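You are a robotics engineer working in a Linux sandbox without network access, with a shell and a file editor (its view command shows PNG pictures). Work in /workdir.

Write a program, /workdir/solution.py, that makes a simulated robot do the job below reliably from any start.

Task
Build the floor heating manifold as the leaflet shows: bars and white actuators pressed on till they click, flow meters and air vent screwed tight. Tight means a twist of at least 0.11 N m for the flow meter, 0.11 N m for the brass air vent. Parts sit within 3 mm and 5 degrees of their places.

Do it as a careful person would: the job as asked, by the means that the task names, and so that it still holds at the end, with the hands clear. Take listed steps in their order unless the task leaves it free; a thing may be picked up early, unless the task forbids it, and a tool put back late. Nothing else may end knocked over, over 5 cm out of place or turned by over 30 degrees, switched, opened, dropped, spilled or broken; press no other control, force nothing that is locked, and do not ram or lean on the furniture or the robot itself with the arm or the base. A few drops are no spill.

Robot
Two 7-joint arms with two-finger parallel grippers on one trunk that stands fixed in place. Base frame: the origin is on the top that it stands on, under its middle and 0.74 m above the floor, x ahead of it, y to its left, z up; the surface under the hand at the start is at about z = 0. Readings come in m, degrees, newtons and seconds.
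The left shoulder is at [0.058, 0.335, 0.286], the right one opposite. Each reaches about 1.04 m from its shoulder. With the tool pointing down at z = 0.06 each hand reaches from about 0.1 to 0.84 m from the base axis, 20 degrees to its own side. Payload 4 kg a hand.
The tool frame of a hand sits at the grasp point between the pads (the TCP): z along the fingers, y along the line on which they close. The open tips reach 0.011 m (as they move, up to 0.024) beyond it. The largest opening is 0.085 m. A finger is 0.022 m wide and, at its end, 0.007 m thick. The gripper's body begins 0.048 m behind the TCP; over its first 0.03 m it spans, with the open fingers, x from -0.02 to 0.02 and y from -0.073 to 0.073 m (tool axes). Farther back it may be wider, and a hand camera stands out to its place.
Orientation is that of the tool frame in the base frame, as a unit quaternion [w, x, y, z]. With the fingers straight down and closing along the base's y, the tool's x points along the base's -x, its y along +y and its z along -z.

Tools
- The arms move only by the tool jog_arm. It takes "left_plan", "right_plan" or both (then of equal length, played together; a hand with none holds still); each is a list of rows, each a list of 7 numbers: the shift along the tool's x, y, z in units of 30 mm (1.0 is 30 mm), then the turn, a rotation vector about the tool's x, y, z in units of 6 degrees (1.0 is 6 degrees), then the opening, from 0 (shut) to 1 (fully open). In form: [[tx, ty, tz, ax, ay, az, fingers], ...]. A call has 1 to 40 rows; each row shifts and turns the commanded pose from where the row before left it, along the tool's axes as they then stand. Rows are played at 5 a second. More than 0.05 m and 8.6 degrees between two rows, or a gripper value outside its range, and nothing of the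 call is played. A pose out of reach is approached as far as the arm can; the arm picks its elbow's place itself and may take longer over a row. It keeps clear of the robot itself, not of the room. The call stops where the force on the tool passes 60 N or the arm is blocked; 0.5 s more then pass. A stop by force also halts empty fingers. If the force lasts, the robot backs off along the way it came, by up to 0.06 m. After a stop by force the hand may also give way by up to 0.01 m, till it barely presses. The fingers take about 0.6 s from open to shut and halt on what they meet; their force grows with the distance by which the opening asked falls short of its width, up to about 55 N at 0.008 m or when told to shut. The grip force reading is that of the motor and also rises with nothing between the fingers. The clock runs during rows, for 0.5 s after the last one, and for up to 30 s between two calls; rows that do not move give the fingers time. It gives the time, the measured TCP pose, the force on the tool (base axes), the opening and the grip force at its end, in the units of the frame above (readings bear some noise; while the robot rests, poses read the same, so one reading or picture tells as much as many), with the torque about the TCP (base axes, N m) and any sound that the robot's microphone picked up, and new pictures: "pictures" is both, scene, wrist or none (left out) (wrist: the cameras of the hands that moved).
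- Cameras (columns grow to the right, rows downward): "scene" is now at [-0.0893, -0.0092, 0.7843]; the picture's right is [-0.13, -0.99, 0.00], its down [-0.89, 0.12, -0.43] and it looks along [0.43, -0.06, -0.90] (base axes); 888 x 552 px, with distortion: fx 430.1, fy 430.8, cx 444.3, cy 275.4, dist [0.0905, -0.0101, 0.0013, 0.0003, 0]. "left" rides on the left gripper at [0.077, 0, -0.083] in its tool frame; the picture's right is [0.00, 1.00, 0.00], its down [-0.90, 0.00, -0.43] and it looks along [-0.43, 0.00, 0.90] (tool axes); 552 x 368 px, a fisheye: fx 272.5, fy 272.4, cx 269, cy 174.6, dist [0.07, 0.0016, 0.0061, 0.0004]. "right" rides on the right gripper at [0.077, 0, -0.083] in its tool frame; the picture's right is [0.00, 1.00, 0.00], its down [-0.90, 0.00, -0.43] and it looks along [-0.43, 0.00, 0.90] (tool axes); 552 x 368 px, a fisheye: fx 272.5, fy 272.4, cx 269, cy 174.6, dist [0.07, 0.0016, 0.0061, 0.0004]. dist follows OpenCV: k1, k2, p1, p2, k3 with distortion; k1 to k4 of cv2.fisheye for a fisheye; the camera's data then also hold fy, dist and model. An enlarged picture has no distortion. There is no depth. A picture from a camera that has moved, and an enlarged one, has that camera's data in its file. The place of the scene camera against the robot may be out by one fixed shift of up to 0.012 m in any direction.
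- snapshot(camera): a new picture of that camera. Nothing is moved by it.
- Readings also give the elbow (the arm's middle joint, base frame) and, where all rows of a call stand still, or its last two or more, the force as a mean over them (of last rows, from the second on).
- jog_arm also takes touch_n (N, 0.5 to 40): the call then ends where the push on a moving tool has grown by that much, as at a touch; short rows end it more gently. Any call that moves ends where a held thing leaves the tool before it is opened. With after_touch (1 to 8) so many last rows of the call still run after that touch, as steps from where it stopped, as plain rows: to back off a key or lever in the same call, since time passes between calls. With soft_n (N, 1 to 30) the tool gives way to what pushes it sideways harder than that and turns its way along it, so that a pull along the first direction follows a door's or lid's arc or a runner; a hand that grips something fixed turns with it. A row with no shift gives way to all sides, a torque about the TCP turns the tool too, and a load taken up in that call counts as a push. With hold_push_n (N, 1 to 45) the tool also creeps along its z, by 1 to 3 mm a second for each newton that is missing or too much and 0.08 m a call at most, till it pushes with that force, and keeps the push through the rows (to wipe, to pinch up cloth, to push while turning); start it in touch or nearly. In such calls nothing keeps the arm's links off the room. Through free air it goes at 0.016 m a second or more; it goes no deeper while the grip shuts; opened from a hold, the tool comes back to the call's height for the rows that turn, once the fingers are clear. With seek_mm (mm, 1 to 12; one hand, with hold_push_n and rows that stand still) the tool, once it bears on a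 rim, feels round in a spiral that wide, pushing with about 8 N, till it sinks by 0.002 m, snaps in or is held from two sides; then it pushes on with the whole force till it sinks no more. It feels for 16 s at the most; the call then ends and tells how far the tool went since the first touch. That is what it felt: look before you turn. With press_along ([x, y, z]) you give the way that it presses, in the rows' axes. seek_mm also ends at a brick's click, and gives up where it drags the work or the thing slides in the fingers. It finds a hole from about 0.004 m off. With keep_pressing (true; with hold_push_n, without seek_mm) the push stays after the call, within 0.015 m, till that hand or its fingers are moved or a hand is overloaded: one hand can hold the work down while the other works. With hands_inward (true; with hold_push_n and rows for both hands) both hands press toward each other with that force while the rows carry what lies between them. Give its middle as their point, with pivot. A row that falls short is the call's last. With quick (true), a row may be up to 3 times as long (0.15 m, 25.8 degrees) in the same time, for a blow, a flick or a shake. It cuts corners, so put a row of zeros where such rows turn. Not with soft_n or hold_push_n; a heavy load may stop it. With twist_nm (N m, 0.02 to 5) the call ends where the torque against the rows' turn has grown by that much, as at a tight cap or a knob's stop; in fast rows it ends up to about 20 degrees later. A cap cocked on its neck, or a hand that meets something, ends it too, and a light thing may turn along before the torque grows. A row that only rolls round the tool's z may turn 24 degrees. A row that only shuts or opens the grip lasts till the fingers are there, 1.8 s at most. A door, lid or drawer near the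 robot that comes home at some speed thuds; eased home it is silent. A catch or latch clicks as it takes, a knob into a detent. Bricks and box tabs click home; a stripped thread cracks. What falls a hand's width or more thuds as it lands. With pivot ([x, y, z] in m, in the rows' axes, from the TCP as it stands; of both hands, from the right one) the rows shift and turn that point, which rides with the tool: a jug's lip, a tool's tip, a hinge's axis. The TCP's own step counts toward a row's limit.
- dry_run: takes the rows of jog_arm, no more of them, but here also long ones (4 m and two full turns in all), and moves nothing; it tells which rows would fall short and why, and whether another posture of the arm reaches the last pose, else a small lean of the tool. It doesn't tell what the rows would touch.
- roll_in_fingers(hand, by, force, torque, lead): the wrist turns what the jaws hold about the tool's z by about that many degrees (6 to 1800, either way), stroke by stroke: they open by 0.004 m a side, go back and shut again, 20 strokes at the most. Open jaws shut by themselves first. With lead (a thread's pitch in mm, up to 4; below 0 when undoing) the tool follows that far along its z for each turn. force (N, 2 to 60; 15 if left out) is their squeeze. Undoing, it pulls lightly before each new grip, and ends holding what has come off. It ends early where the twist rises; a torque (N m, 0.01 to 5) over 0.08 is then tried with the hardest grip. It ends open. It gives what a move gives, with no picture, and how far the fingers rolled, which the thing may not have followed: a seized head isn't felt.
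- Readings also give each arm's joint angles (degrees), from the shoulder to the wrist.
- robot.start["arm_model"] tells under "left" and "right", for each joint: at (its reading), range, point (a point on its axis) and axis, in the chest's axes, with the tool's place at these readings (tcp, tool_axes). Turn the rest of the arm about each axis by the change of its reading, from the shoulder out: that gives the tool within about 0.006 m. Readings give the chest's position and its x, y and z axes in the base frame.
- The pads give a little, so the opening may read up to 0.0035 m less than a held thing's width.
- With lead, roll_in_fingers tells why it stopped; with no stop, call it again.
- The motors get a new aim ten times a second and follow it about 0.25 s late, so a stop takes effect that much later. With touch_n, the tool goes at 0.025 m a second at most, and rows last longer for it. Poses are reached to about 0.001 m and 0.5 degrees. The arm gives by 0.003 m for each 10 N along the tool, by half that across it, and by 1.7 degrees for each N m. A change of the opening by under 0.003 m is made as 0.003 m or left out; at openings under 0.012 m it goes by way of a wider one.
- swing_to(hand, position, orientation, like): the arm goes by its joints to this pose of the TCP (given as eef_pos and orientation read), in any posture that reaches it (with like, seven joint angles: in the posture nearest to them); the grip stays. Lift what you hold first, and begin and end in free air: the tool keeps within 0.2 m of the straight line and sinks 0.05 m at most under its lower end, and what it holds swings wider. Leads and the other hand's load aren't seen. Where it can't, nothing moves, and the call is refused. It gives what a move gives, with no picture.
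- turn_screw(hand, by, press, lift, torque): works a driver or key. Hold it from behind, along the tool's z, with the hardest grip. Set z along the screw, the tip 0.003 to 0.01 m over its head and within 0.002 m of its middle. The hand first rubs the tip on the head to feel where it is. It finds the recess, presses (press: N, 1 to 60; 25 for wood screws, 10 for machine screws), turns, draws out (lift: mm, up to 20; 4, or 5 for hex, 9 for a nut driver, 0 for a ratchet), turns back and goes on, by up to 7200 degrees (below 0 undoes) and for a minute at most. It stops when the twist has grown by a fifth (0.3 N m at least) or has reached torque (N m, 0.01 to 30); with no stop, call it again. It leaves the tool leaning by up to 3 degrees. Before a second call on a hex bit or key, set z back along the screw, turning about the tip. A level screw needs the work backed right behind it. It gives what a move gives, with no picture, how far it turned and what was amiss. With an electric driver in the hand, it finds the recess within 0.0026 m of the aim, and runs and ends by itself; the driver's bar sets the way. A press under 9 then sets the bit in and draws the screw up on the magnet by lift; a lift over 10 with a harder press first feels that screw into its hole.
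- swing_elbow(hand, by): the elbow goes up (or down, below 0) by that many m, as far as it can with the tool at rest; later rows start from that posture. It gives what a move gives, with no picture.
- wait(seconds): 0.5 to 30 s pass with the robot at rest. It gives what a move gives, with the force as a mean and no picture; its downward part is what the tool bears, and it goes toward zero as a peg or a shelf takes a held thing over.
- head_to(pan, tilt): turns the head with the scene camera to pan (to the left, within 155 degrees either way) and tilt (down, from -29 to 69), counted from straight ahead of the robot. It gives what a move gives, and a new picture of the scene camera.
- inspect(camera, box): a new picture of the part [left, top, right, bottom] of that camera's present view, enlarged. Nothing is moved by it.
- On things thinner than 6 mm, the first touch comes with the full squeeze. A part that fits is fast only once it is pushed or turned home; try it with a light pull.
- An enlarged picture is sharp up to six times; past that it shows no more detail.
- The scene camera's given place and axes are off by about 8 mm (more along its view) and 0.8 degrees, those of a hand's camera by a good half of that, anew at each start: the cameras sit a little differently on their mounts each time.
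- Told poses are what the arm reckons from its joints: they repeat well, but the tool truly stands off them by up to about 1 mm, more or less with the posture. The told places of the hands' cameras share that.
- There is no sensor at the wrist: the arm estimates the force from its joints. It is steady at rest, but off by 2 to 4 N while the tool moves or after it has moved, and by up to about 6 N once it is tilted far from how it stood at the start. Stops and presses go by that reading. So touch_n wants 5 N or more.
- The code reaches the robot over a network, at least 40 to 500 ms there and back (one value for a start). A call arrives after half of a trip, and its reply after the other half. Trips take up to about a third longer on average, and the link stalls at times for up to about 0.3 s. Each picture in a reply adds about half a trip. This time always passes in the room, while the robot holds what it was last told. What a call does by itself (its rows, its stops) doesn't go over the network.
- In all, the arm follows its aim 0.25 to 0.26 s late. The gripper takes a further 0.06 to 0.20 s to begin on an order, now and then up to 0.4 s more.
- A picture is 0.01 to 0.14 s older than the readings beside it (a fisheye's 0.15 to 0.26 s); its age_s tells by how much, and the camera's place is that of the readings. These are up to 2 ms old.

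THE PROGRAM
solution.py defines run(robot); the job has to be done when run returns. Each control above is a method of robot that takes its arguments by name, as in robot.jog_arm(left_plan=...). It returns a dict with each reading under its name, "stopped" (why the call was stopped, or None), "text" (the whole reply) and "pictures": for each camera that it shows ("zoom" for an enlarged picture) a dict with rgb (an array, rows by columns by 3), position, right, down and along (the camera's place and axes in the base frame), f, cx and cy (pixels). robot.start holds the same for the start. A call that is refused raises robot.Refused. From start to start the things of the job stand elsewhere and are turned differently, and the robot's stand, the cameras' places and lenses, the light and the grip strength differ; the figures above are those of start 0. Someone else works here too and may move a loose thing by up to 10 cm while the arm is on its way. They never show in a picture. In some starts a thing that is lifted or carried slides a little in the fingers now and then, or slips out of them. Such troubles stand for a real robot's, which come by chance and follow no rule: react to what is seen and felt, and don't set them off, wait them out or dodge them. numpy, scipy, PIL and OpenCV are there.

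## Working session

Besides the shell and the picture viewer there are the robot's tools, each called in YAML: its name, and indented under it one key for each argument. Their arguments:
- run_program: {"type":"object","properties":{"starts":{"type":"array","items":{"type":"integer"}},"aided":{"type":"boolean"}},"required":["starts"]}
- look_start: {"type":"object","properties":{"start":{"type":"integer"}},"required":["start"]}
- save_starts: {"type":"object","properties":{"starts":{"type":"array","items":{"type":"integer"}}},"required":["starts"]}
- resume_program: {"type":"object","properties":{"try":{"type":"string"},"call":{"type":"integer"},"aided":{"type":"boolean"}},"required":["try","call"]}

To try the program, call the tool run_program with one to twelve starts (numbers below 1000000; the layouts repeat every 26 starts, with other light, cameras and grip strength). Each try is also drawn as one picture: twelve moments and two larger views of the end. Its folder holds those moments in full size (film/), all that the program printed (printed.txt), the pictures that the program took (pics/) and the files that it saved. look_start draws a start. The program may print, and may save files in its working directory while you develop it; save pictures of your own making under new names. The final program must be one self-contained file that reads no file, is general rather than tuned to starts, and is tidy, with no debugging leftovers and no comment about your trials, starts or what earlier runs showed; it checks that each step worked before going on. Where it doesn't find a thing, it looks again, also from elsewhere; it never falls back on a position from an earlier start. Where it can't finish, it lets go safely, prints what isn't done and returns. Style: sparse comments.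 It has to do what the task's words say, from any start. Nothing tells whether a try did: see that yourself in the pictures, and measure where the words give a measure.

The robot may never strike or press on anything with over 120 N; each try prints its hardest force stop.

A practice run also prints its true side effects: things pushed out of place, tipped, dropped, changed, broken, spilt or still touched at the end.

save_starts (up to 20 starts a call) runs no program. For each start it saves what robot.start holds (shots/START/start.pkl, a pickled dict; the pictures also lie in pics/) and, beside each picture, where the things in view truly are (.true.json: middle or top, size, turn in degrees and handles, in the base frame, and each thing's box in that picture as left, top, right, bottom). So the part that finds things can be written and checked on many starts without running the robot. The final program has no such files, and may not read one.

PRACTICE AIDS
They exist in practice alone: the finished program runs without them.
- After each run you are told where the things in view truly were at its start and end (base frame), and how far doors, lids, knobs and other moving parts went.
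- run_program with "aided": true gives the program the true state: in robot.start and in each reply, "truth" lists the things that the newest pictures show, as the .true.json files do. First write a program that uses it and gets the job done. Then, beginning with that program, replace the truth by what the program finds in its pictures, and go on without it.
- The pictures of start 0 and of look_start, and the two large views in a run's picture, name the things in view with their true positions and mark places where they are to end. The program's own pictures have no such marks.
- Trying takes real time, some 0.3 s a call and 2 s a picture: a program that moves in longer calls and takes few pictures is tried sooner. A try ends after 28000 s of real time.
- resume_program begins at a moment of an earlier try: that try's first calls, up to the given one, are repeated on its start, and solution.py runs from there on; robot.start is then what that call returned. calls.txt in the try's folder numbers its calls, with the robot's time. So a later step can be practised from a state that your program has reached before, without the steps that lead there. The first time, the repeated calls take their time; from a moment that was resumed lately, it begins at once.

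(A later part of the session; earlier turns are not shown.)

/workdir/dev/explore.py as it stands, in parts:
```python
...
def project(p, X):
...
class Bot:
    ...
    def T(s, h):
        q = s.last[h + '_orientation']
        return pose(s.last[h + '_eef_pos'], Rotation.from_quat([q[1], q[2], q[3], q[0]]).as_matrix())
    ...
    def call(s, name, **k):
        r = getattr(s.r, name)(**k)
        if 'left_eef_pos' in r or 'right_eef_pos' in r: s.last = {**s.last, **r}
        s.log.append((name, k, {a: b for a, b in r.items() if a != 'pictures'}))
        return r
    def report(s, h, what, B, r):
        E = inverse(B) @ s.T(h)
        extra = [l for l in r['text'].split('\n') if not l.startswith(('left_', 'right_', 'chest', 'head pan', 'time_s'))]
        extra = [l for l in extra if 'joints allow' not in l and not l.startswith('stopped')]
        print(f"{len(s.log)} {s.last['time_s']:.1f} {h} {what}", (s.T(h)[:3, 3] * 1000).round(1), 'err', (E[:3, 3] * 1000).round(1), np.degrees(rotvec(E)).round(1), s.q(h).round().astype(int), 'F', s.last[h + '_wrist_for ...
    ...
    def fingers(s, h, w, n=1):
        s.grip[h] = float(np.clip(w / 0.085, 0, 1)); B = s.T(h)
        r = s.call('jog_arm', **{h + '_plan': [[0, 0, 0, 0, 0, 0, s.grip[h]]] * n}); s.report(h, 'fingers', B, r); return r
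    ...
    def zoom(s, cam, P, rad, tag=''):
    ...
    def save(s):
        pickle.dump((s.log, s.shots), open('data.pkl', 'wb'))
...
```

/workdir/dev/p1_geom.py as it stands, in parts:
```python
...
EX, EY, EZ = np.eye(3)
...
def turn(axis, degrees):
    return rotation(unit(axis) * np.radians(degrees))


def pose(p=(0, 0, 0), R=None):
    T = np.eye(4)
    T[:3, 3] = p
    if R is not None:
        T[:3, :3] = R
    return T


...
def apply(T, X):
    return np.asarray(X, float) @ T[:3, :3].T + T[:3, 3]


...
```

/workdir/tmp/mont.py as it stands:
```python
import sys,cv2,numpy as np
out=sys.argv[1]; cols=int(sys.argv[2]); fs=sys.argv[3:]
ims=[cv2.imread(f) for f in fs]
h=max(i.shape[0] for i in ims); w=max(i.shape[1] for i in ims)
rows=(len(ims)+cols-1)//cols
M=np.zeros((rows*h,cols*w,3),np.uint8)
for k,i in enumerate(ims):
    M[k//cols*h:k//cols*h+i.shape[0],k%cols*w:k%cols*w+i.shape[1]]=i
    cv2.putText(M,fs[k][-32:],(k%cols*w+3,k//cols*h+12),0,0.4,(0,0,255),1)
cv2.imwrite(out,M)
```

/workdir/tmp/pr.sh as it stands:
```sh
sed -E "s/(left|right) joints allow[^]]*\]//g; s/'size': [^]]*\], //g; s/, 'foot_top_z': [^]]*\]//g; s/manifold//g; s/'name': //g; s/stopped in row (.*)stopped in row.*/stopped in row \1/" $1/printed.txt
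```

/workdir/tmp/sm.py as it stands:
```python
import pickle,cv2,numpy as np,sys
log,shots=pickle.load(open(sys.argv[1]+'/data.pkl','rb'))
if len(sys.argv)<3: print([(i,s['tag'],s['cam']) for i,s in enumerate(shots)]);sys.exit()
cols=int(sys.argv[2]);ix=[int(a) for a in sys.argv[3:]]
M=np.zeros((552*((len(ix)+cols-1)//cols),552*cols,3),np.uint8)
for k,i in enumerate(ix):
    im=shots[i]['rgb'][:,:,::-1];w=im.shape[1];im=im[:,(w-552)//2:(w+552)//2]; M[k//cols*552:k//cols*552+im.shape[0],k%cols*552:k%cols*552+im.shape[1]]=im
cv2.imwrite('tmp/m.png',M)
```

resume_program:
  try: "runs/009_start0"
  call: 54
  aided: true

```text
start 0: the program ran to its end; ended at 149 s after 8 calls; force stops 0; side effects: mf flow is still touched; picture: runs/010_start0/film.png
truly, at the start (base frame, m): red manifold bar middle [0.415, 0.292, 0.018], turned -116.0 degrees; blue manifold bar middle [0.319, -0.288, 0.018], turned -175.0 degrees; flow meter middle [0.168, -0.018, 0.012], turned -105.0 degrees; valve actuator middle [0.321, -0.432, 0.02], turned 5.0 degrees; flow meter middle [0.123, 0.219, 0.012], turned -42.0 degrees; valve actuator middle [0.495, -0.43, 0.02], turned -100.0 degrees; flow meter middle [0.224, 0.349, 0.012], turned -121.0 degrees; valve actuator middle [0.421, -0.175, 0.02], turned 80.0 degrees; brass air vent middle [0.245, 0.156, 0.015], turned 167.0 degrees; manifold leaflet middle [0.576, -0.112, 0.133], turned -86.0 degrees
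truly, at the end (base frame, m): red manifold bar middle [0.342, -0.071, 0.052], turned -90.0 degrees; blue manifold bar middle [0.248, -0.071, 0.052], turned -90.0 degrees; flow meter middle [0.168, -0.018, 0.012], turned -105.0 degrees; valve actuator middle [0.321, -0.432, 0.02], turned 5.0 degrees; flow meter middle [0.123, 0.219, 0.012], turned -42.0 degrees; valve actuator middle [0.495, -0.43, 0.02], turned -100.0 degrees; flow meter middle [0.224, 0.349, 0.012], turned -121.0 degrees; valve actuator middle [0.421, -0.175, 0.02], turned 80.0 degrees; brass air vent middle [0.245, 0.156, 0.015], turned 167.0 degrees; manifold leaflet middle [0.576, -0.112, 0.133], turned -86.0 degrees
1 140.8 right push [342.  -60.1  59.5] err [0.5 0.  0.4] [-0.3  0.2  0.2] [ 44  33   0 116   0  31  46] F [-2.2, 1.5, 11.9] M [-0.52, 0.18, 0.32] w 0.0301 54.8 
   truth [([0.342, -0.071, 0.053], -90.0, 0)] [ 0.342  -0.0606  0.0599]
3 143.5 right push [342.2 -60.3  59. ] err [0.3 0.2 0.9] [-0.6  0.2  0.2] [ 44  33   0 116   0  30  46] F [-3.1, -3.0, 24.7] M [-0.4, 0.54, 0.52] w 0.0301 54.2 
   truth [([0.342, -0.071, 0.053], -90.0, 0)] [ 0.342  -0.0606  0.0599]
5 146.2 right push [342.  -60.5  57.8] err [0.1 0.  2.1] [-0.5  0.2  0.2] [ 44  33   0 116   0  30  46] F [-6.5, -8.1, 41.5] M [-0.2, 0.48, 0.59] w 0.0301 54.9  heard: snap
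   truth [([0.342, -0.071, 0.052], -90.0, 0)] [ 0.342  -0.0606  0.0599]
7 149.0 right push [342.  -60.4  57.8] err [0.2 0.  2.1] [-0.5  0.2  0.2] [ 44  33   0 116   0  30  46] F [-6.7, -7.9, 41.5] M [-0.23, 0.48, 0.32] w 0.0301 55.3 
   truth [([0.342, -0.071, 0.052], -90.0, 0)] [ 0.342  -0.0606  0.0599]
time_s: 149.0
left_eef_pos: [0.3301, 0.3004, 0.2798]
left_orientation: [-0.001, 1.0, -0.003, -0.002]
left_wrist_force: [0.1, -2.0, 0.0]
left_mean force: [0.05, -2.07, 0.05]
left_ft_torque: [0.25, -0.01, -0.07]
left_grip_width: 0.0504
left_gripper_force: 0.1
left_joint angles: [12.8, -2.7, 6.4, 114.6, 0.4, 68.4, -6.2]
left_elbow: [0.0419, 0.3403, 0.706]
right_eef_pos: [0.342, -0.0604, 0.0578]
right_orientation: [0.001, 0.709, 0.705, 0.001]
right_wrist_force: [-6.7, -7.9, 41.5]
right_mean force: [-6.33, -7.85, 40.63]
right_ft_torque: [-0.23, 0.48, 0.32]
right_grip_width: 0.0301
right_gripper_force: 55.3
right_joint angles: [43.7, 33.1, 0.1, 116.4, 0.2, 30.3, 45.9]
right_elbow: [0.2298, -0.1751, 0.6382]
right joints allow a turn about the tool's z of: [290.0, -190.0]
chest position: [-0.0001, -0.0001, 0.2858]
chest axes: [[1.0, 0.0, 0.0005], [0.0, 1.0, -0.0001], [-0.0005, 0.0001, 1.0]]
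head pan, tilt: [-7.4, 64.3]
```

```bash
cd /workdir; grep -n roll runs/009_start0/calls.txt
cat > dev/exp3.py <<'E'
def tell(b,name,P,rad=.05):
    b.zoom('scene',P,rad,name); print('   truth',[(t['centre'],t['yaw'],t['tilt']) for t in b.shots[-1]['truth'] if name in t['name'] and np.linalg.norm(np.array(t['centre'])-P)<.08],np.round(P,4))
def run(robot):
    b=Bot(robot)
    try:
        B='right';G=b.T(B)
        print(robot.start['text'])
        b.fingers(B,0)
        for k in range(12):
            r=b.call('jog_arm',**{B+'_plan':[[0,0,0,0,0,.5,0]]*2+[[0,0,0,0,0,0,0]]*3});b.report(B,'turn',G,r)
            tell(b,'meter',G[:3,3],.05)
        print(r['text'])
    finally:
        b.save()
E
cat dev/p1_geom.py dev/p2_arm.py dev/explore.py dev/exp3.py > solution.py
```

```text
87:87 270.1 s roll_in_fingers
89:89 324.6 s roll_in_fingers
123:123 460.7 s roll_in_fingers
125:125 519.5 s roll_in_fingers
```

resume_program:
  try: "runs/009_start0"
  call: 89
  aided: true

```text
start 0: the program ran to its end; ended at 347 s after 25 calls; force stops 0; side effects: mf meter0 is still touched; picture: runs/011_start0/film.png
truly, at the start (base frame, m): red manifold bar middle [0.415, 0.292, 0.018], turned -116.0 degrees; blue manifold bar middle [0.319, -0.288, 0.018], turned -175.0 degrees; flow meter middle [0.168, -0.018, 0.012], turned -105.0 degrees; valve actuator middle [0.321, -0.432, 0.02], turned 5.0 degrees; flow meter middle [0.123, 0.219, 0.012], turned -42.0 degrees; valve actuator middle [0.495, -0.43, 0.02], turned -100.0 degrees; flow meter middle [0.224, 0.349, 0.012], turned -121.0 degrees; valve actuator middle [0.421, -0.175, 0.02], turned 80.0 degrees; brass air vent middle [0.245, 0.156, 0.015], turned 167.0 degrees; manifold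 leaflet middle [0.576, -0.112, 0.133], turned -86.0 degrees
truly, at the end (base frame, m): red manifold bar middle [0.342, -0.071, 0.052], turned -90.0 degrees; blue manifold bar middle [0.248, -0.071, 0.052], turned -90.0 degrees; flow meter middle [0.342, -0.025, 0.095], turned 87.0 degrees; valve actuator middle [0.321, -0.432, 0.02], turned 5.0 degrees; flow meter middle [0.123, 0.219, 0.012], turned -42.0 degrees; valve actuator middle [0.495, -0.43, 0.02], turned -100.0 degrees; flow meter middle [0.224, 0.349, 0.012], turned -121.0 degrees; valve actuator middle [0.421, -0.175, 0.02], turned 80.0 degrees; brass air vent middle [0.245, 0.156, 0.015], turned 167.0 degrees; manifold leaflet middle [0.576, -0.112, 0.133], turned -86.0 degrees
 -0.1 35.4] [ 68  30  29 109 -19  46 -89] F [1.3, -0.9, 0.6] M [-0.04, 0.45, 0.4] w 0.0157 54.7 
   truth [([0.342, -0.025, 0.095], 87.0, 0)] [ 0.3421 -0.0256  0.1179]
14 338.4 right turn [341.7 -25.1 117.9] err [-0.6 -0.3 -0. ] [-0.2  0.1 41.6] [ 69  30  30 109 -20  46 -94] F [1.9, -1.0, 1.1] M [0.13, 0.49, 0.51] w 0.016 54.8 
   truth [([0.342, -0.025, 0.095], 87.0, 0)] [ 0.3421 -0.0256  0.1179]
16 340.1 right turn [341.8 -25.1 117.9] err [-0.5 -0.3 -0. ] [-0.2 -0.2 47.5] [ 70  31  32 109 -21  46 -98] F [0.8, 1.0, 0.7] M [0.05, 0.43, 0.42] w 0.016 54.3 
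   truth [([0.342, -0.025, 0.095], 87.0, 0)] [ 0.3421 -0.0256  0.1179]
18 341.9 right turn [341.7 -24.7 118.1] err [-0.7 -0.7 -0.2] [-0.3 -0.1 53.7] [  71   31   34  109  -22   47 -104] F [0.7, 1.4, -0.1] M [0.03, 0.64, 0.29] w 0.0157 54.9 
   truth [([0.342, -0.025, 0.095], 87.0, 0)] [ 0.3421 -0.0256  0.1179]
20 343.6 right turn [341.8 -25.2 118.1] err [-0.4 -0.2 -0.2] [-0.4  0.1 59.3] [  72   31   35  109  -23   47 -108] F [0.8, -0.8, 1.5] M [-0.08, 0.26, 0.39] w 0.0157 54.5 
   truth [([0.342, -0.025, 0.095], 87.0, 0)] [ 0.3421 -0.0256  0.1179]
22 345.4 right turn [341.8 -24.8 118.1] err [-0.6 -0.6 -0.2] [-0.3  0.2 65.8] [  73   32   37  109  -24   48 -114] F [0.3, -0.1, 0.5] M [-0.13, 0.14, 0.5] w 0.016 55.0 
   truth [([0.342, -0.025, 0.095], 87.0, 0)] [ 0.3421 -0.0256  0.1179]
24 347.1 right turn [341.9 -24.5 118.1] err [-0.6 -0.9 -0.2] [-0.2 -0.2 71.7] [  74   32   38  109  -26   48 -118] F [2.8, 2.3, -0.5] M [-0.13, 0.41, 0.32] w 0.016 54.8 
   truth [([0.342, -0.025, 0.095], 87.0, 0)] [ 0.3421 -0.0256  0.1179]
time_s: 347.1
left_eef_pos: [0.3306, 0.3002, 0.2795]
left_orientation: [0.0, 1.0, -0.001, -0.002]
left_wrist_force: [0.2, -3.1, -1.8]
left_mean force: [0.09, -3.03, -1.7]
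left_ft_torque: [0.32, 0.07, -0.06]
left_grip_width: 0.0452
left_gripper_force: 0.0
left_joint angles: [12.1, -2.7, 5.8, 114.6, 0.3, 68.3, -6.3]
left_elbow: [0.042, 0.3391, 0.706]
right_eef_pos: [0.3419, -0.0245, 0.1181]
right_orientation: [0.0, -0.669, 0.744, -0.003]
right_wrist_force: [2.8, 2.3, -0.5]
right_mean force: [2.81, 2.46, -0.5]
right_ft_torque: [-0.13, 0.41, 0.32]
right_grip_width: 0.016
right_gripper_force: 54.8
right_joint angles: [74.0, 31.9, 38.3, 109.3, -25.9, 47.6, -118.2]
right_elbow: [0.1292, -0.1151, 0.6409]
right joints allow a turn about the tool's z of: [90.0, -360.0]
chest position: [-0.0, -0.0001, 0.2858]
chest axes: [[1.0, 0.0, 0.0], [0.0, 1.0, 0.0], [0.0, 0.0, 1.0]]
head pan, tilt: [-7.4, 64.3]
```

```bash
cd /workdir; bash tmp/pr.sh runs/011_start0 | cut -c1-260 | head -50
```

```text
time_s: 325.1
left_eef_pos: [0.3306, 0.3002, 0.2795]
left_orientation: [0.0, 1.0, -0.001, -0.002]
left_wrist_force: [0.2, -3.0, -1.7]
left_mean force: [0.1, -3.01, -1.68]
left_ft_torque: [0.31, 0.08, -0.07]
left_grip_width: 0.0452
left_gripper_force: 0.0
left_joint angles: [12.1, -2.7, 5.8, 114.6, 0.3, 68.3, -6.3]
left_elbow: [0.042, 0.3391, 0.706]
right_eef_pos: [0.3421, -0.0256, 0.1179]
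right_orientation: [0.002, 0.978, -0.211, 0.005]
right_wrist_force: [-0.2, 0.9, -1.3]
right_mean force: [-0.2, 0.94, -1.28]
right_ft_torque: [-0.16, 0.09, 0.03]
right_grip_width: 0.0239
right_gripper_force: 0.1
right_joint angles: [61.3, 28.8, 19.4, 109.0, -12.4, 44.1, -59.6]
right_elbow: [0.163, -0.1531, 0.6531]
chest position: [-0.0, -0.0001, 0.2858]
chest axes: [[1.0, 0.0, 0.0], [0.0, 1.0, 0.0], [0.0, 0.0, 1.0]]
head pan, tilt: [-7.4, 64.3]
fingers rolled: 530.0
strokes: 5
stopped: the twist at the wrist rose to the torque asked for
1 326.3 right fingers [342.1 -25.6 117.9] err [0. 0. 0.] [0. 0. 0.] [ 61  29  19 109 -12  44 -60] F [-0.1, 1.0, -1.3] M [-0.18, 0.1, 0.03] w 0.016 53.8 
2 327.9 right turn [342.1 -25.7 117.9] err [0.  0.1 0. ] [-0.  -0.   5.8] [ 62  29  21 109 -13  44 -64] F [0.1, 0.4, 1.1] M [-0.18, 0.22, 0.38] w 0.016 54.8 
   truth [([0.342, -0.025, 0.095], 87.0, 0)] [ 0.3421 -0.0256  0.1179]
4 329.7 right turn [341.7 -25.4 117.9] err [-0.4 -0.  -0. ] [-0.1 -0.  11.5] [ 64  29  22 109 -14  44 -69] F [-1.0, 0.4, 1.2] M [-0.15, 0.16, 0.35] w 0.0157 54.8 
   truth [([0.342, -0.025, 0.095], 87.0, 0)] [ 0.3421 -0.0256  0.1179]
6 331.4 right turn [342.  -25.6 117.9] err [-0.1  0.  -0. ] [-0.2  0.  17.2] [ 64  29  24 109 -15  45 -74] F [0.5, -1.1, 1.5] M [-0.11, 0.05, 0.39] w 0.016 55.0 
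   truth [([0.342, -0.025, 0.095], 87.0, 0)] [ 0.3421 -0.0256  0.1179]
8 333.2 right turn [341.7 -25.3 117.9] err [-0.5 -0.1 -0. ] [-0.2  0.1 23.6] [ 66  30  26 109 -17  45 -79] F [3.2, -0.9, 0.1] M [0.04, 0.54, 0.52] w 0.016 54.1 
   truth [([0.342, -0.025, 0.095], 87.0, 0)] [ 0.3421 -0.0256  0.1179]
10 334.9 right turn [341.7 -25.3 117.9] err [-0.5 -0.1 -0. ] [-0.3  0.  29.8] [ 67  30  27 109 -18  46 -84] F [1.1, 1.2, 1.6] M [-0.18, 0.29, 0.33] w 0.016 54.8 
   truth [([0.342, -0.025, 0.095], 87.0, 0)] [ 0.3421 -0.0256  0.1179]
12 336.6 right turn [342.  -25.7 117.9] err [-0.   0.1 -0. ] [-0.1 -0.1 35.4] [ 68  30  29 109 -19  46 -89] F [1.3, -0.9, 0.6] M [-0.04, 0.45, 0.4] w 0.0157 54.7 
   truth [([0.342, -0.025, 0.095], 87.0, 0)] [ 0.3421 -0.0256  0.1179]
14 338.4 right turn [341.7 -25.1 117.9] err [-0.6 -0.3 -0. ] [-0.2  0.1 41.6] [ 69  30  30 109 -20  46 -94] F [1.9, -1.0, 1.1] M [0.13, 0.49, 0.51] w 0.016 54.8 
   truth [([0.342, -0.025, 0.095], 87.0, 0)] [ 0.3421 -0.0256  0.1179]
16 340.1 right turn [341.8 -25.1 117.9] err [-0.5 -0.3 -0. ] [-0.2 -0.2 47.5] [ 70  31  32 109 -21  46 -98] F [0.8, 1.0, 0.7] M [0.05, 0.43, 0.42] w 0.016 54.3 
   truth [([0.342, -0.025, 0.095], 87.0, 0)] [ 0.3421 -0.0256  0.1179]
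18 341.9 right turn [341.7 -24.7 118.1] err [-0.7 -0.7 -0.2] [-0.3 -0.1 53.7] [  71   31   34  109  -22   47 -104] F [0.7, 1.4, -0.1] M [0.03, 0.64, 0.29] w 0.0157 54.9 
   truth [([0.342, -0.025, 0.095], 87.0, 0)] [ 0.3421 -0.0256  0.1179]
20 343.6 right turn [341.8 -25.2 118.1] err [-0.4 -0.2 -0.2] [-0.4  0.1 59.3] [  72   31   35  109  -23   47 -108] F [0.8, -0.8, 1.5] M [-0.08, 0.26, 0.39] w 0.0157 54.5 
   truth [([0.342, -0.025, 0.095], 87.0, 0)] [ 0.3421 -0.0256  0.1179]
22 345.4 right turn [341.8 -24.8 118.1] err [-0.6 -0.6 -0.2] [-0.3  0.2 65.8] [  73   32   37  109  -24   48 -114] F [0.3, -0.1, 0.5] M [-0.13, 0.14, 0.5] w 0.016 55.0 
   truth [([0.342, -0.025, 0.095], 87.0, 0)] [ 0.3421 -0.0256  0.1179]
24 347.1 right turn [341.9 -24.5 118.1] err [-0.6 -0.9 -0.2] [-0.2 -0.2 71.7] [  74   32   38  109  -26   48 -118] F [2.8, 2.3, -0.5] M [-0.13, 0.41, 0.32] w 0.016 54.8 
   truth [([0.342, -0.025, 0.095], 87.0, 0)] [ 0.3421 -0.0256  0.1179]
```

```bash
cd /workdir
ls shots/3 shots/3/pics; python3 tmp/mont.py tmp/m.png 2 shots/{1,4,9,14,17,22}/pics/000_scene.png; cat shots/4/pics/000_scene.true.json | head -c 1800
```

```text
shots/3:
pics
start.pkl

shots/3/pics:
000_left.json
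000_left.png
000_left.true.json
000_right.json
000_right.png
000_right.true.json
000_scene.json
000_scene.png
000_scene.true.json
{"time_s": 0.0, "things": [{"name": "red manifold bar", "centre": [0.367, 0.498, 0.018], "size": [0.248, 0.042, 0.06], "yaw": 21.0, "tilt": 80, "foot_top_z": [-0.008, 0.043], "box": [226, 184, 263, 284]}, {"name": "blue manifold bar", "centre": [0.408, -0.294, 0.018], "size": [0.248, 0.042, 0.06], "yaw": -166.0, "tilt": 80, "foot_top_z": [-0.008, 0.043], "box": [574, 202, 635, 307]}, {"name": "flow meter", "centre": [0.462, 0.343, 0.012], "size": [0.025, 0.025, 0.058], "yaw": 138.0, "tilt": 98, "foot_top_z": [-0.005, 0.028], "box": [312, 194, 338, 217]}, {"name": "valve actuator", "centre": [0.296, -0.191, 0.02], "size": [0.04, 0.04, 0.052], "yaw": 171.0, "tilt": 90, "foot_top_z": [0.0, 0.04], "box": [546, 280, 568, 308]}, {"name": "flow meter", "centre": [0.338, 0.335, 0.012], "size": [0.025, 0.025, 0.058], "yaw": 19.0, "tilt": 98, "foot_top_z": [-0.005, 0.028], "box": [308, 241, 321, 266]}, {"name": "valve actuator", "centre": [0.17, 0.012, 0.02], "size": [0.04, 0.04, 0.052], "yaw": -112.0, "tilt": 90, "foot_top_z": [-0.002, 0.042], "box": [439, 324, 466, 355]}, {"name": "flow meter", "centre": [0.162, 0.313, 0.012], "size": [0.025, 0.025, 0.058], "yaw": -120.0, "tilt": 98, "foot_top_z": [-0.005, 0.028], "box": [286, 316, 315, 342]}, {"name": "valve actuator", "centre": [0.21, -0.324, 0.02], "size": [0.04, 0.04, 0.052], "yaw": -137.0, "tilt": 90, "foot_top_z": [0.0, 0.04], "box": [612, 327, 647, 358]}, {"name": "brass air vent", "centre": [0.141, 0.131, 0.015], "size": [0.031, 0.031, 0.055], "yaw": 82.0, "tilt": 88, "foot_top_z": [-0.001, 0.032], "box": [374, 340, 404, 359]}, {"name": "manifold leaflet", "centre": [0.596, 0.037, 0.133], "size":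 [0.42, 0.193, 0.265], "yaw": -96.0, "tilt": 0, "foot_top_z": [0.0, 0.265], "box": [365, 44, 583, 223]}]}
```

View /workdir/tmp/m.png

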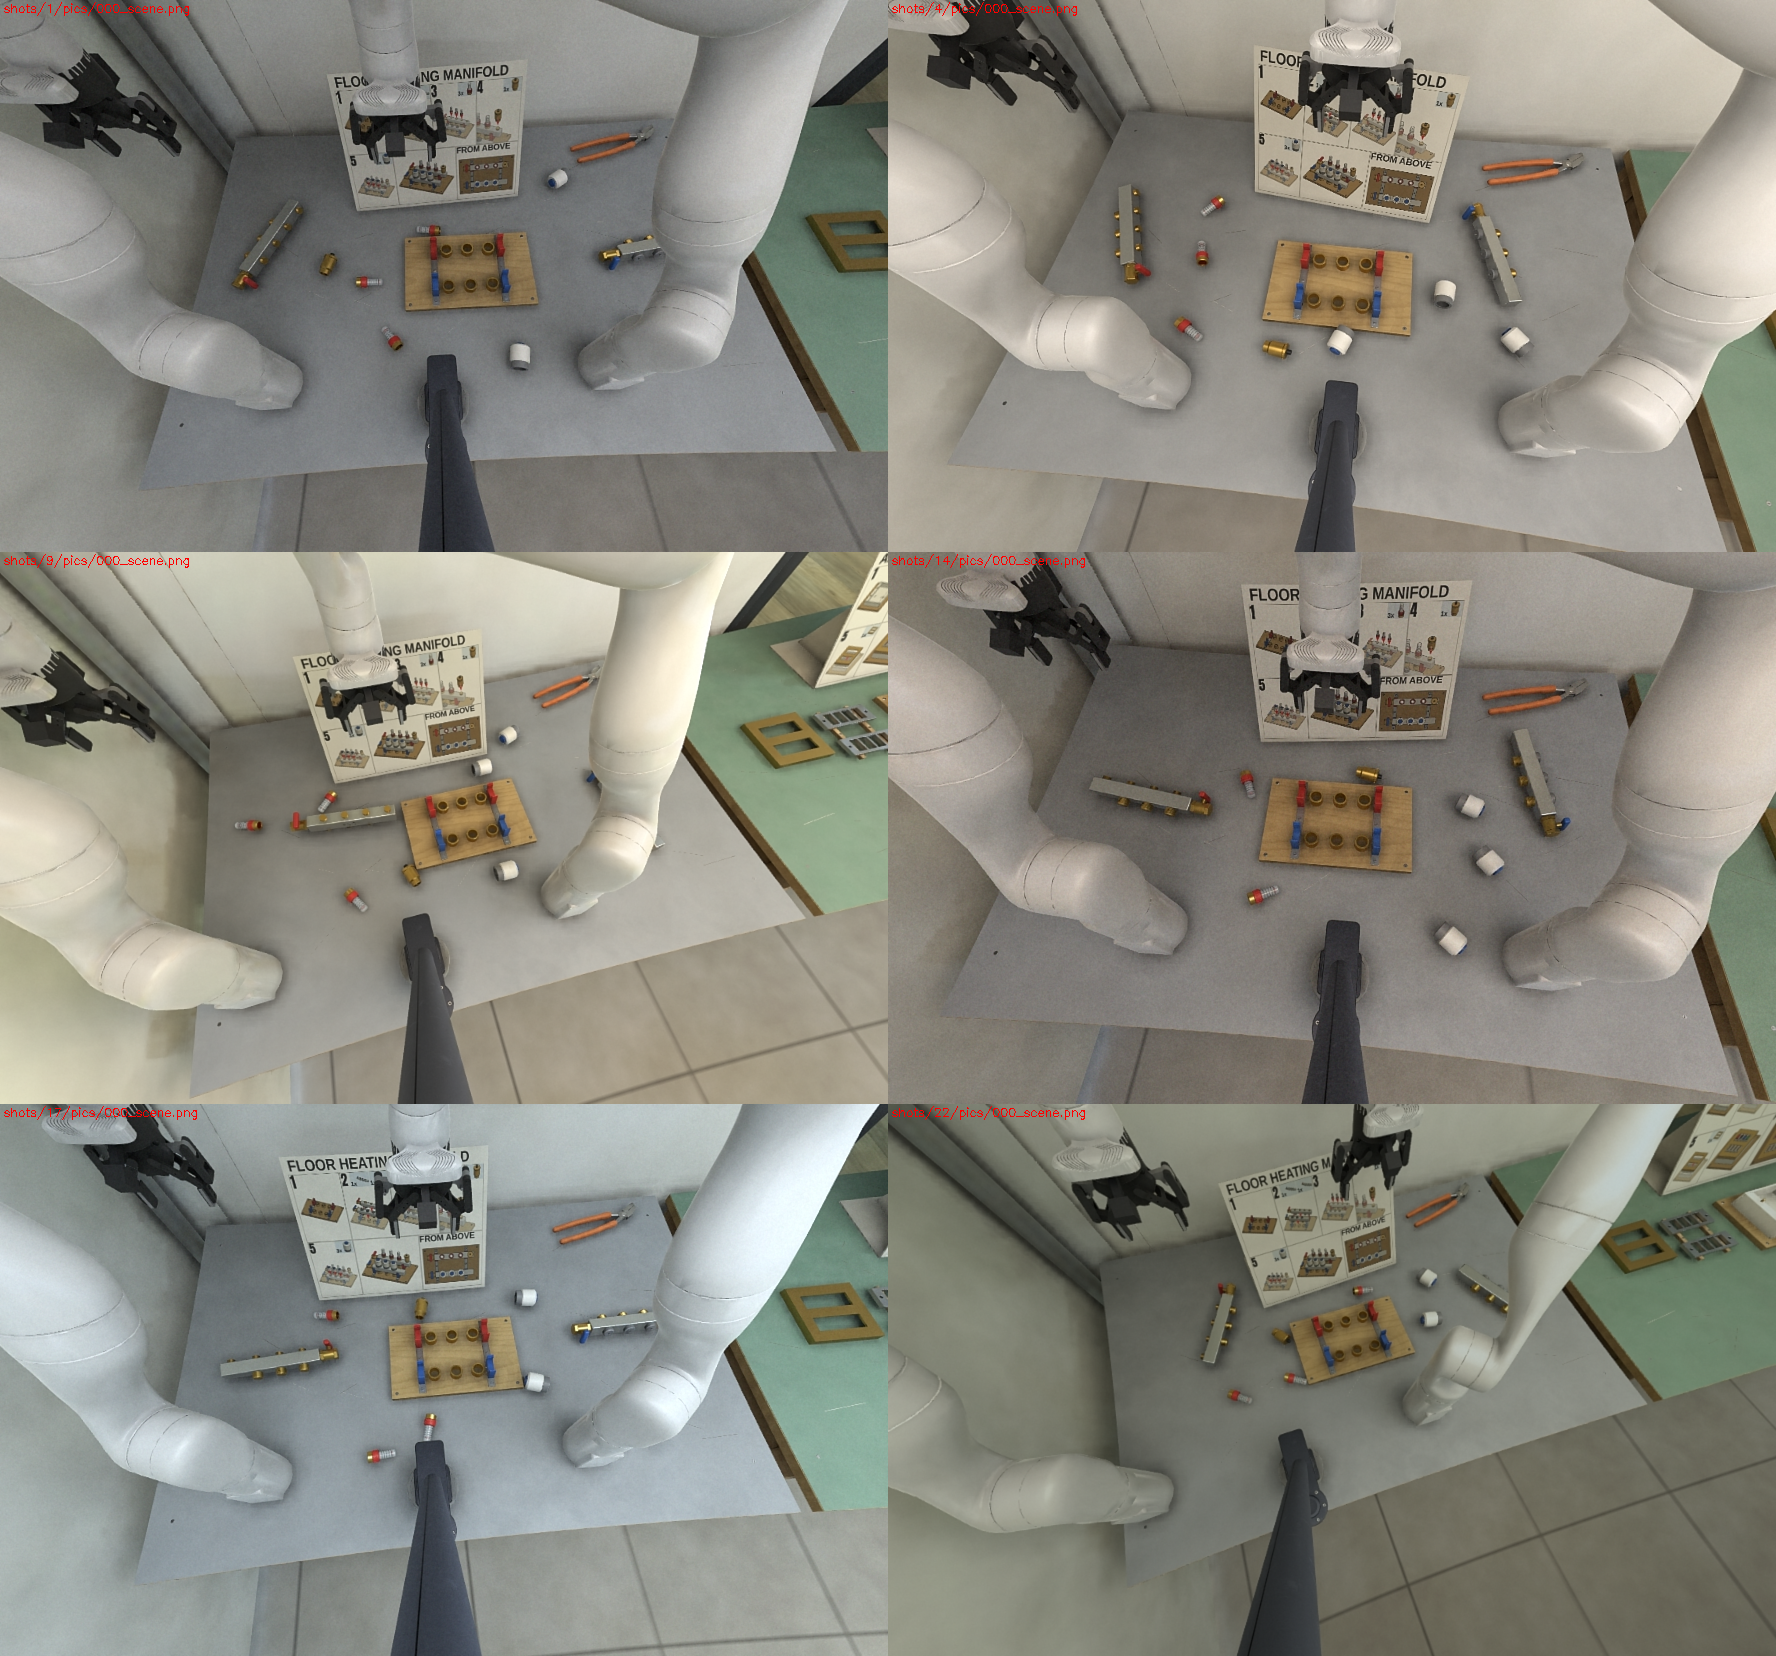

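```bash
cd /workdir; python3 - <<'E'
import pickle,numpy as np,json
s=pickle.load(open('shots/4/start.pkl','rb'))
for k,v in s.items():
    if k not in('pictures','text','arm_model','truth'): print(k,v)
for c,p in s['pictures'].items(): print(c,{k:v for k,v in p.items() if k!='rgb'})
print(s['arm_model']['left'])
log,shots=pickle.load(open('runs/009_start0/data.pkl','rb'))
print({k:v for k,v in shots[2].items() if k not in('rgb','truth','tools')})
import glob
for i in range(26):
    t=json.load(open(f'shots/{i}/pics/000_scene.true.json'))['things']
    s=pickle.load(open(f'shots/{i}/start.pkl','rb'))
    print(i,len(t),[(a['centre'],a['yaw'],a['size']) for a in t if 'leaf' in a['name']],s['left_eef_pos'],s['right_eef_pos'],s['head pan, tilt'],s['chest position'])
E
```

```text
stopped None
time_s 0.0
left_eef_pos [0.3888, 0.4902, 0.3413]
left_orientation [0.0, -0.001, 1.0, -0.001]
left_wrist_force [0.0, 0.0, 0.0]
left_ft_torque [0.0, 0.0, 0.0]
left_grip_width 0.0852
left_gripper_force 0.1
left_joint angles [-3.9, 7.5, 26.1, 92.6, -3.4, 80.6, -149.7]
left_elbow [0.1181, 0.3399, 0.7031]
right_eef_pos [0.3755, 0.0216, 0.3656]
right_orientation [0.0, 0.0, 1.0, 0.0]
right_wrist_force [0.0, 0.0, 0.0]
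right_ft_torque [0.0, 0.0, 0.0]
right_grip_width 0.0852
right_gripper_force 0.1
right_joint angles [50.2, 22.0, 3.7, 68.1, -1.4, 89.9, 133.2]
right_elbow [0.165, -0.2119, 0.6758]
chest position [0.0001, -0.0, 0.2859]
chest axes [[1.0, 0.0, 0.0], [0.0, 1.0, 0.0], [0.0, 0.0, 1.0]]
head pan, tilt [6.5, 62.8]
scene {'position': array([-0.0868,  0.0084,  0.7862]), 'right': array([ 0.1137, -0.9935,  0.    ]), 'down': array([-0.8836, -0.1011, -0.4571]), 'along': array([ 0.4542,  0.052 , -0.8894]), 'f': 401.4, 'cx': 444.3, 'cy': 275.4, 'fy': 402.1, 'dist': array([ 0.0905, -0.0101,  0.0013,  0.0003,  0.    ]), 'model': 'radial', 'age_s': 0.036}
right {'position': array([0.2974, 0.0216, 0.4489]), 'right': array([-2.e-04,  1.e+00, -9.e-04]), 'down': array([9.018e-01, 5.000e-04, 4.322e-01]), 'along': array([ 4.322e-01, -7.000e-04, -9.018e-01]), 'f': 272.5, 'cx': 269.0, 'cy': 174.6, 'fy': 272.4, 'dist': array([0.07  , 0.0016, 0.0061, 0.0004]), 'model': 'fisheye', 'age_s': 0.168}
left {'position': array([0.3144, 0.4901, 0.4202]), 'right': array([-0.0014,  1.    , -0.0013]), 'down': array([0.9016, 0.0018, 0.4326]), 'along': array([ 4.326e-01, -6.000e-04, -9.016e-01]), 'f': 272.5, 'cx': 269.0, 'cy': 174.6, 'fy': 272.4, 'dist': array([0.07  , 0.0016, 0.0061, 0.0004]), 'model': 'fisheye', 'age_s': 0.161}
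{'at': [-3.89, 7.55, 26.06, 92.65, -3.42, 80.61, -149.73], 'range': [[-175.0, 175.0], [-126.0, 126.0], [-175.0, 175.0], [2.0, 145.0], [-175.0, 175.0], [-117.0, 117.0], [-175.0, 175.0]], 'point': [[0.06, 0.33, -0.1283], [0.0596, 0.3354, 0.0], [0.0868, 0.3436, 0.2086], [0.1175, 0.34, 0.4168], [0.2982, 0.4382, 0.3823], [0.3885, 0.4908, 0.365], [0.3886, 0.4904, 0.1975]], 'axis': [[0.0, 0.0, -1.0], [-0.0679, 0.9977, 0.0], [0.131, 0.0089, 0.9913], [-0.4955, 0.8667, 0.0577], [0.8517, 0.4978, -0.1636], [-0.5048, 0.8632, -0.0011], [0.0002, -0.0012, -1.0]], 'slides': [False, False, False, False, False, False, False], 'tcp': [0.3886, 0.4903, 0.0555], 'tool_axes': [[-1.0, -0.0009, -0.0002], [-0.0009, 1.0, -0.0012], [0.0002, -0.0012, -1.0]]}
{'position': array([0.1886, 0.06  , 0.2698]), 'right': array([ 0.9662, -0.2577,  0.0017]), 'down': array([-0.2453, -0.9174,  0.3135]), 'along': array([-0.0792, -0.3034, -0.9496]), 'f': 522.8, 'cx': 277.1, 'cy': 79.3, 'age_s': 0.234, 'cam': 'left', 'tag': 'heldA', 'widths': {'left': 0.0248, 'right': 0.0504}, 'box': [151, 144, 386, 368], 'P': array([ 0.1717, -0.0044,  0.1789])}
0 10 [([0.576, -0.112, 0.133], -86.0, [0.42, 0.193, 0.265])] [0.3406, 0.5261, 0.3671] [0.3741, 0.0421, 0.3511] [-7.4, 64.3] [-0.0, -0.0001, 0.2858]
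1 10 [([0.589, -0.007, 0.133], -87.0, [0.42, 0.193, 0.265])] [0.4074, 0.4762, 0.2937] [0.3733, 0.0486, 0.3038] [-3.0, 64.2] [-0.0, 0.0, 0.2857]
2 10 [([0.587, -0.088, 0.133], -90.0, [0.42, 0.193, 0.265])] [0.3473, 0.5224, 0.3646] [0.3767, 0.0048, 0.2893] [-11.3, 63.8] [0.0, -0.0001, 0.2857]
3 10 [([0.583, -0.222, 0.133], -89.0, [0.42, 0.193, 0.265])] [0.4134, 0.2016, 0.3303] [0.4408, -0.1295, 0.2621] [-28.9, 61.8] [-0.0001, -0.0, 0.2858]
4 10 [([0.596, 0.037, 0.133], -96.0, [0.42, 0.193, 0.265])] [0.3888, 0.4902, 0.3413] [0.3755, 0.0216, 0.3656] [6.5, 62.8] [0.0001, -0.0, 0.2859]
5 10 [([0.518, -0.265, 0.133], -88.0, [0.42, 0.193, 0.265])] [0.42, 0.1867, 0.3382] [0.4959, -0.2223, 0.31] [-39.4, 66.4] [0.0001, -0.0, 0.2856]
6 10 [([0.596, -0.171, 0.133], -87.0, [0.42, 0.193, 0.265])] [0.4764, 0.4078, 0.3257] [0.3646, -0.0921, 0.3408] [-21.0, 66.4] [-0.0001, 0.0001, 0.2857]
7 10 [([0.577, -0.154, 0.133], -91.0, [0.42, 0.193, 0.265])] [0.5206, 0.3502, 0.2733] [0.4574, -0.0481, 0.3627] [-24.3, 62.8] [0.0001, -0.0, 0.2859]
8 10 [([0.537, -0.17, 0.133], -87.0, [0.42, 0.193, 0.265])] [0.4035, 0.2206, 0.3206] [0.4492, -0.0992, 0.2763] [-34.1, 64.6] [0.0003, 0.0001, 0.2857]
9 10 [([0.585, -0.081, 0.133], -91.0, [0.42, 0.193, 0.265])] [0.4474, 0.4129, 0.2992] [0.3761, -0.0093, 0.3157] [-14.5, 62.4] [-0.0001, -0.0, 0.2859]
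10 9 [] [0.4363, 0.3232, 0.3525] [0.4818, -0.549, 0.2723] [-22.2, 60.5] [0.0, -0.0001, 0.2859]
11 10 [([0.559, -0.124, 0.133], -92.0, [0.42, 0.193, 0.265])] [0.3868, 0.4406, 0.3049] [0.3757, 0.023, 0.3059] [-13.8, 64.7] [-0.0001, -0.0001, 0.2857]
12 10 [([0.565, -0.223, 0.133], -79.0, [0.42, 0.193, 0.265])] [0.4931, 0.3906, 0.3365] [0.4568, -0.0532, 0.2788] [-31.3, 64.2] [0.0, -0.0003, 0.2859]
13 10 [([0.6, -0.244, 0.133], -84.0, [0.42, 0.193, 0.265])] [0.4538, 0.2986, 0.3202] [0.451, -0.0889, 0.3037] [-26.2, 67.8] [-0.0002, -0.0001, 0.2857]
14 10 [([0.603, 0.018, 0.133], -84.0, [0.42, 0.193, 0.265])] [0.4271, 0.4667, 0.2644] [0.3736, 0.046, 0.2658] [4.4, 64.2] [-0.0001, -0.0001, 0.2857]
15 10 [([0.606, -0.155, 0.133], -97.0, [0.42, 0.193, 0.265])] [0.4264, 0.1724, 0.3119] [0.4309, -0.158, 0.3253] [-27.0, 55.0] [0.0, 0.0, 0.2855]
16 10 [([0.538, -0.152, 0.133], -93.0, [0.42, 0.193, 0.265])] [0.525, 0.3259, 0.2619] [0.4507, -0.0921, 0.267] [-21.3, 64.4] [-0.0001, 0.0, 0.2857]
17 10 [([0.583, 0.034, 0.133], -89.0, [0.42, 0.193, 0.265])] [0.4876, 0.3797, 0.3026] [0.3754, -0.0257, 0.325] [-5.5, 66.1] [-0.0001, -0.0001, 0.2857]
18 10 [([0.587, -0.277, 0.133], -97.0, [0.42, 0.193, 0.265])] [0.4255, 0.1724, 0.35] [0.4304, -0.1619, 0.346] [-18.9, 58.2] [0.0, -0.0001, 0.2858]
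19 10 [([0.576, -0.202, 0.133], -93.0, [0.42, 0.193, 0.265])] [0.4884, 0.2384, 0.3135] [0.4486, -0.102, 0.2819] [-17.2, 60.4] [0.0001, -0.0002, 0.2856]
20 10 [([0.513, 0.035, 0.133], -91.0, [0.42, 0.193, 0.265])] [0.4835, 0.5048, 0.2723] [0.3768, 0.0023, 0.3348] [6.8, 65.9] [-0.0003, 0.0, 0.2857]
21 10 [([0.562, -0.178, 0.133], -85.0, [0.42, 0.193, 0.265])] [0.4066, 0.2146, 0.365] [0.3644, -0.0935, 0.3601] [-15.7, 63.2] [-0.0, -0.0, 0.2858]
22 10 [([0.575, -0.224, 0.133], -86.0, [0.42, 0.193, 0.265])] [0.4454, 0.1137, 0.3323] [0.4573, -0.2941, 0.3096] [-18.6, 68.8] [-0.0001, -0.0001, 0.2859]
23 10 [([0.528, -0.218, 0.133], -93.0, [0.42, 0.193, 0.265])] [0.3862, 0.251, 0.3219] [0.452, -0.0851, 0.2839] [-28.8, 62.5] [-0.0002, 0.0001, 0.2857]
24 10 [([0.554, 0.063, 0.133], -90.0, [0.42, 0.193, 0.265])] [0.416, 0.5692, 0.3312] [0.3742, 0.0374, 0.2885] [4.1, 66.5] [0.0, 0.0, 0.2858]
25 10 [([0.571, -0.164, 0.133], -89.0, [0.42, 0.193, 0.265])] [0.5341, 0.3984, 0.3135] [0.4544, -0.0695, 0.28] [-17.7, 61.1] [0.0, -0.0001, 0.2858]
```

```bash
cd /workdir; python3 tmp/sm.py runs/005_start0;python3 tmp/sm.py runs/006_start0; cat dev/dims3.py | head -16; python3 - <<'E'
import pickle,cv2,numpy as np
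log,shots=pickle.load(open('runs/007_start0/data.pkl','rb'))
ims=[shots[i]['rgb'][:,:,::-1] for i in (0,1,6,7)]
a=np.hstack(ims); b=np.hstack([shots[i]['rgb'][:,:,::-1] for i in (2,3)]); 
M=np.zeros((552+549,2208,3),np.uint8);M[:552]=a;M[552:,:b.shape[1]]=b
cv2.imwrite('tmp/m.png',cv2.resize(M,None,fx=.8,fy=.8,interpolation=cv2.INTER_AREA))
E
```

```text
[(0, 'board', 'right'), (1, 'board', 'right'), (2, 'board', 'right'), (3, 'board', 'right'), (4, 'board', 'right'), (5, 'board', 'right'), (6, 'board', 'right'), (7, 'board', 'right'), (8, 'blue', 'right'), (9, 'blue', 'right'), (10, 'blue', 'right'), (11, 'blue', 'right'), (12, 'act', 'right'), (13, 'act', 'right'), (14, 'act', 'right'), (15, 'red', 'left'), (16, 'red', 'left'), (17, 'red', 'left'), (18, 'red', 'left'), (19, 'vent', 'left'), (20, 'vent', 'left'), (21, 'vent', 'left')]
[(0, 'board', 'left'), (1, 'board', 'left'), (2, 'board', 'left'), (3, 'board', 'left'), (4, 'board', 'left'), (5, 'red', 'left'), (6, 'red', 'left'), (7, 'vent', 'left'), (8, 'meter', 'left'), (9, 'meter', 'left'), (10, 'grip', 'right'), (11, 'grip', 'right'), (12, 'grip', 'scene'), (13, 'grip', 'scene')]
from dims import *
log,shots=pickle.load(open('runs/005_start0/data.pkl','rb'))
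X=twist(np.r_[np.array([3.87,-0.86,-4.89])*1e-3,np.radians([0.43,-0.26,-0.12])])
def bar(d,red=False):
    r=d['r'];w=d['w']-r;h=d['h']-r;sp=(d['x0'],d['x1'])
    S=[Box(STEEL,sp,(-d['w'],d['w']),(-h,h)),Box(STEEL,sp,(-w,w),(-d['h'],d['h']))]+[Round(STEEL,r,sp,(0,a*w,b*h),'x') for a in(-1,1) for b in(-1,1)]
    for x in(-50,0,50):
        S.append(Round(BRASS,d['sr'],(-d['sl'],-d['h']),(x,0,0)))
        S.append(Round(BRASS if red else GREY,d['tr'],(d['h'],d['tl']),(x,0,0)))
    if red: S.append(Round(BRASS,d['tr4'],(d['h'],d['tl4']),(d['x4'],0,0)))
    S+=[Round(BRASS,d['vr'],(d['v0'],d['x0']),axis='x'),Round(BRASS,d['nr'],(d['v0'],d['v0']+7),axis='x'),Round(BRASS,d['nr'],(d['x0']-7,d['x0']),axis='x'),Round(BRASS,4,(10,d['hz0']),(d['hx'],0,0)),Box(RED if red else BLUE,(d['hx']-d['hw'],d['hx']+d['hw']),(-d['hl'],d['hl']),(d['hz0'],d['hz1']))]
    return S
def act(d):
    return [Round(GREY,d['r0'],(0,d['z1'])),Round(WHITE,(d['r0'],d['r1']),(d['z1'],d['z2'])),Round(WHITE,d['r1'],(d['z2'],d['z3'])),Round(WHITE,(d['r1'],d['r2']),(d['z3'],d['z4'])),Round(BLUE,d['r3'],(d['z4'],d['z5']))]
if __name__=='__main__':
    cams={'right':X}
```

View /workdir/tmp/m.png

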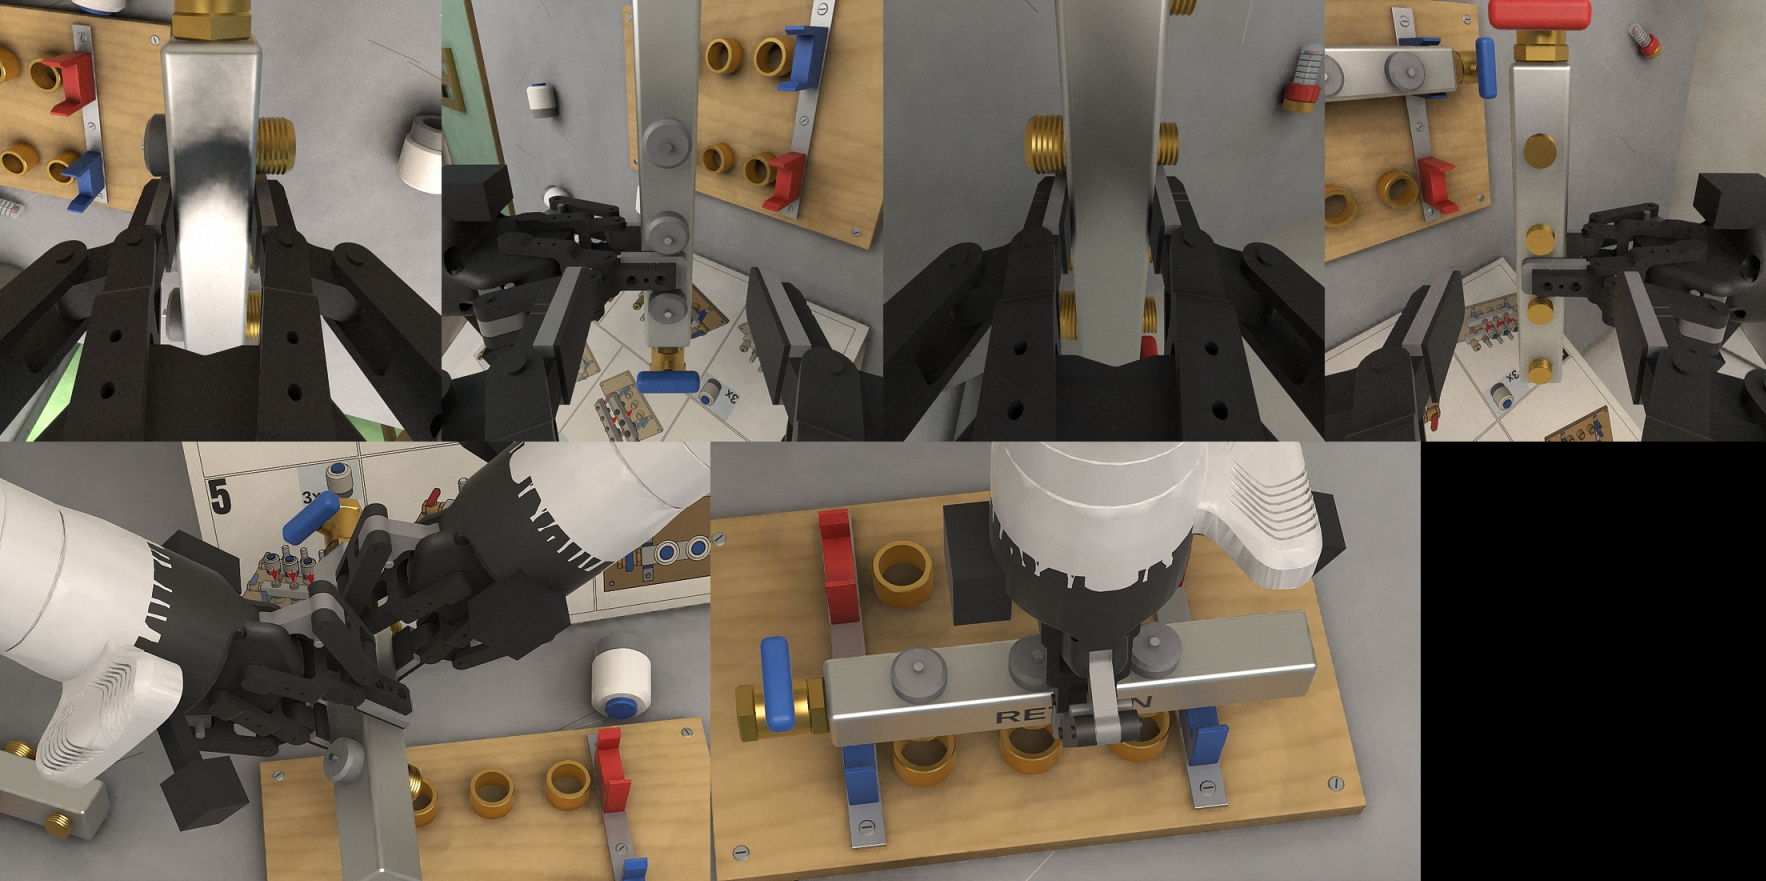

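```bash
cd /workdir
python3 - <<'E'
import pickle,cv2,numpy as np,json,sys
sys.path.insert(0,'dev')
from p1_geom import *
exec(open('dev/explore.py').read().split('def aim')[0])
ims=[]
for i in (0,4,14,20,24,12):
    s=pickle.load(open(f'shots/{i}/start.pkl','rb'))
    t=[a for a in json.load(open(f'shots/{i}/pics/000_scene.true.json'))['things'] if 'leaf' in a['name']][0]
    T=pose([*t['centre'][:2],0],turn(EZ,t['yaw']+90))
    p=s['pictures']['scene']
    lean=np.radians(22)
    y,u=np.meshgrid(np.arange(240,-240,-1.),np.arange(320,-30,-1.))
    X=np.column_stack([-96.5+u.ravel()*np.sin(lean),y.ravel(),u.ravel()*np.cos(lean)])*1e-3
    uv=project(p,apply(T,X)).reshape(*y.shape,2).astype(np.float32)
    im=cv2.remap(p['rgb'],uv[...,0],uv[...,1],cv2.INTER_CUBIC)[:,:,::-1].copy()
    for a in(30,450):cv2.line(im,(a,0),(a,400),(0,255,0),1)
    for a in(320,320-286):cv2.line(im,(0,a),(480,a),(0,255,0),1)
    ims.append(im)
cv2.imwrite('tmp/m.png',np.vstack([np.hstack(ims[:3]),np.hstack(ims[3:])]))
E
```

```text
(no output)
```

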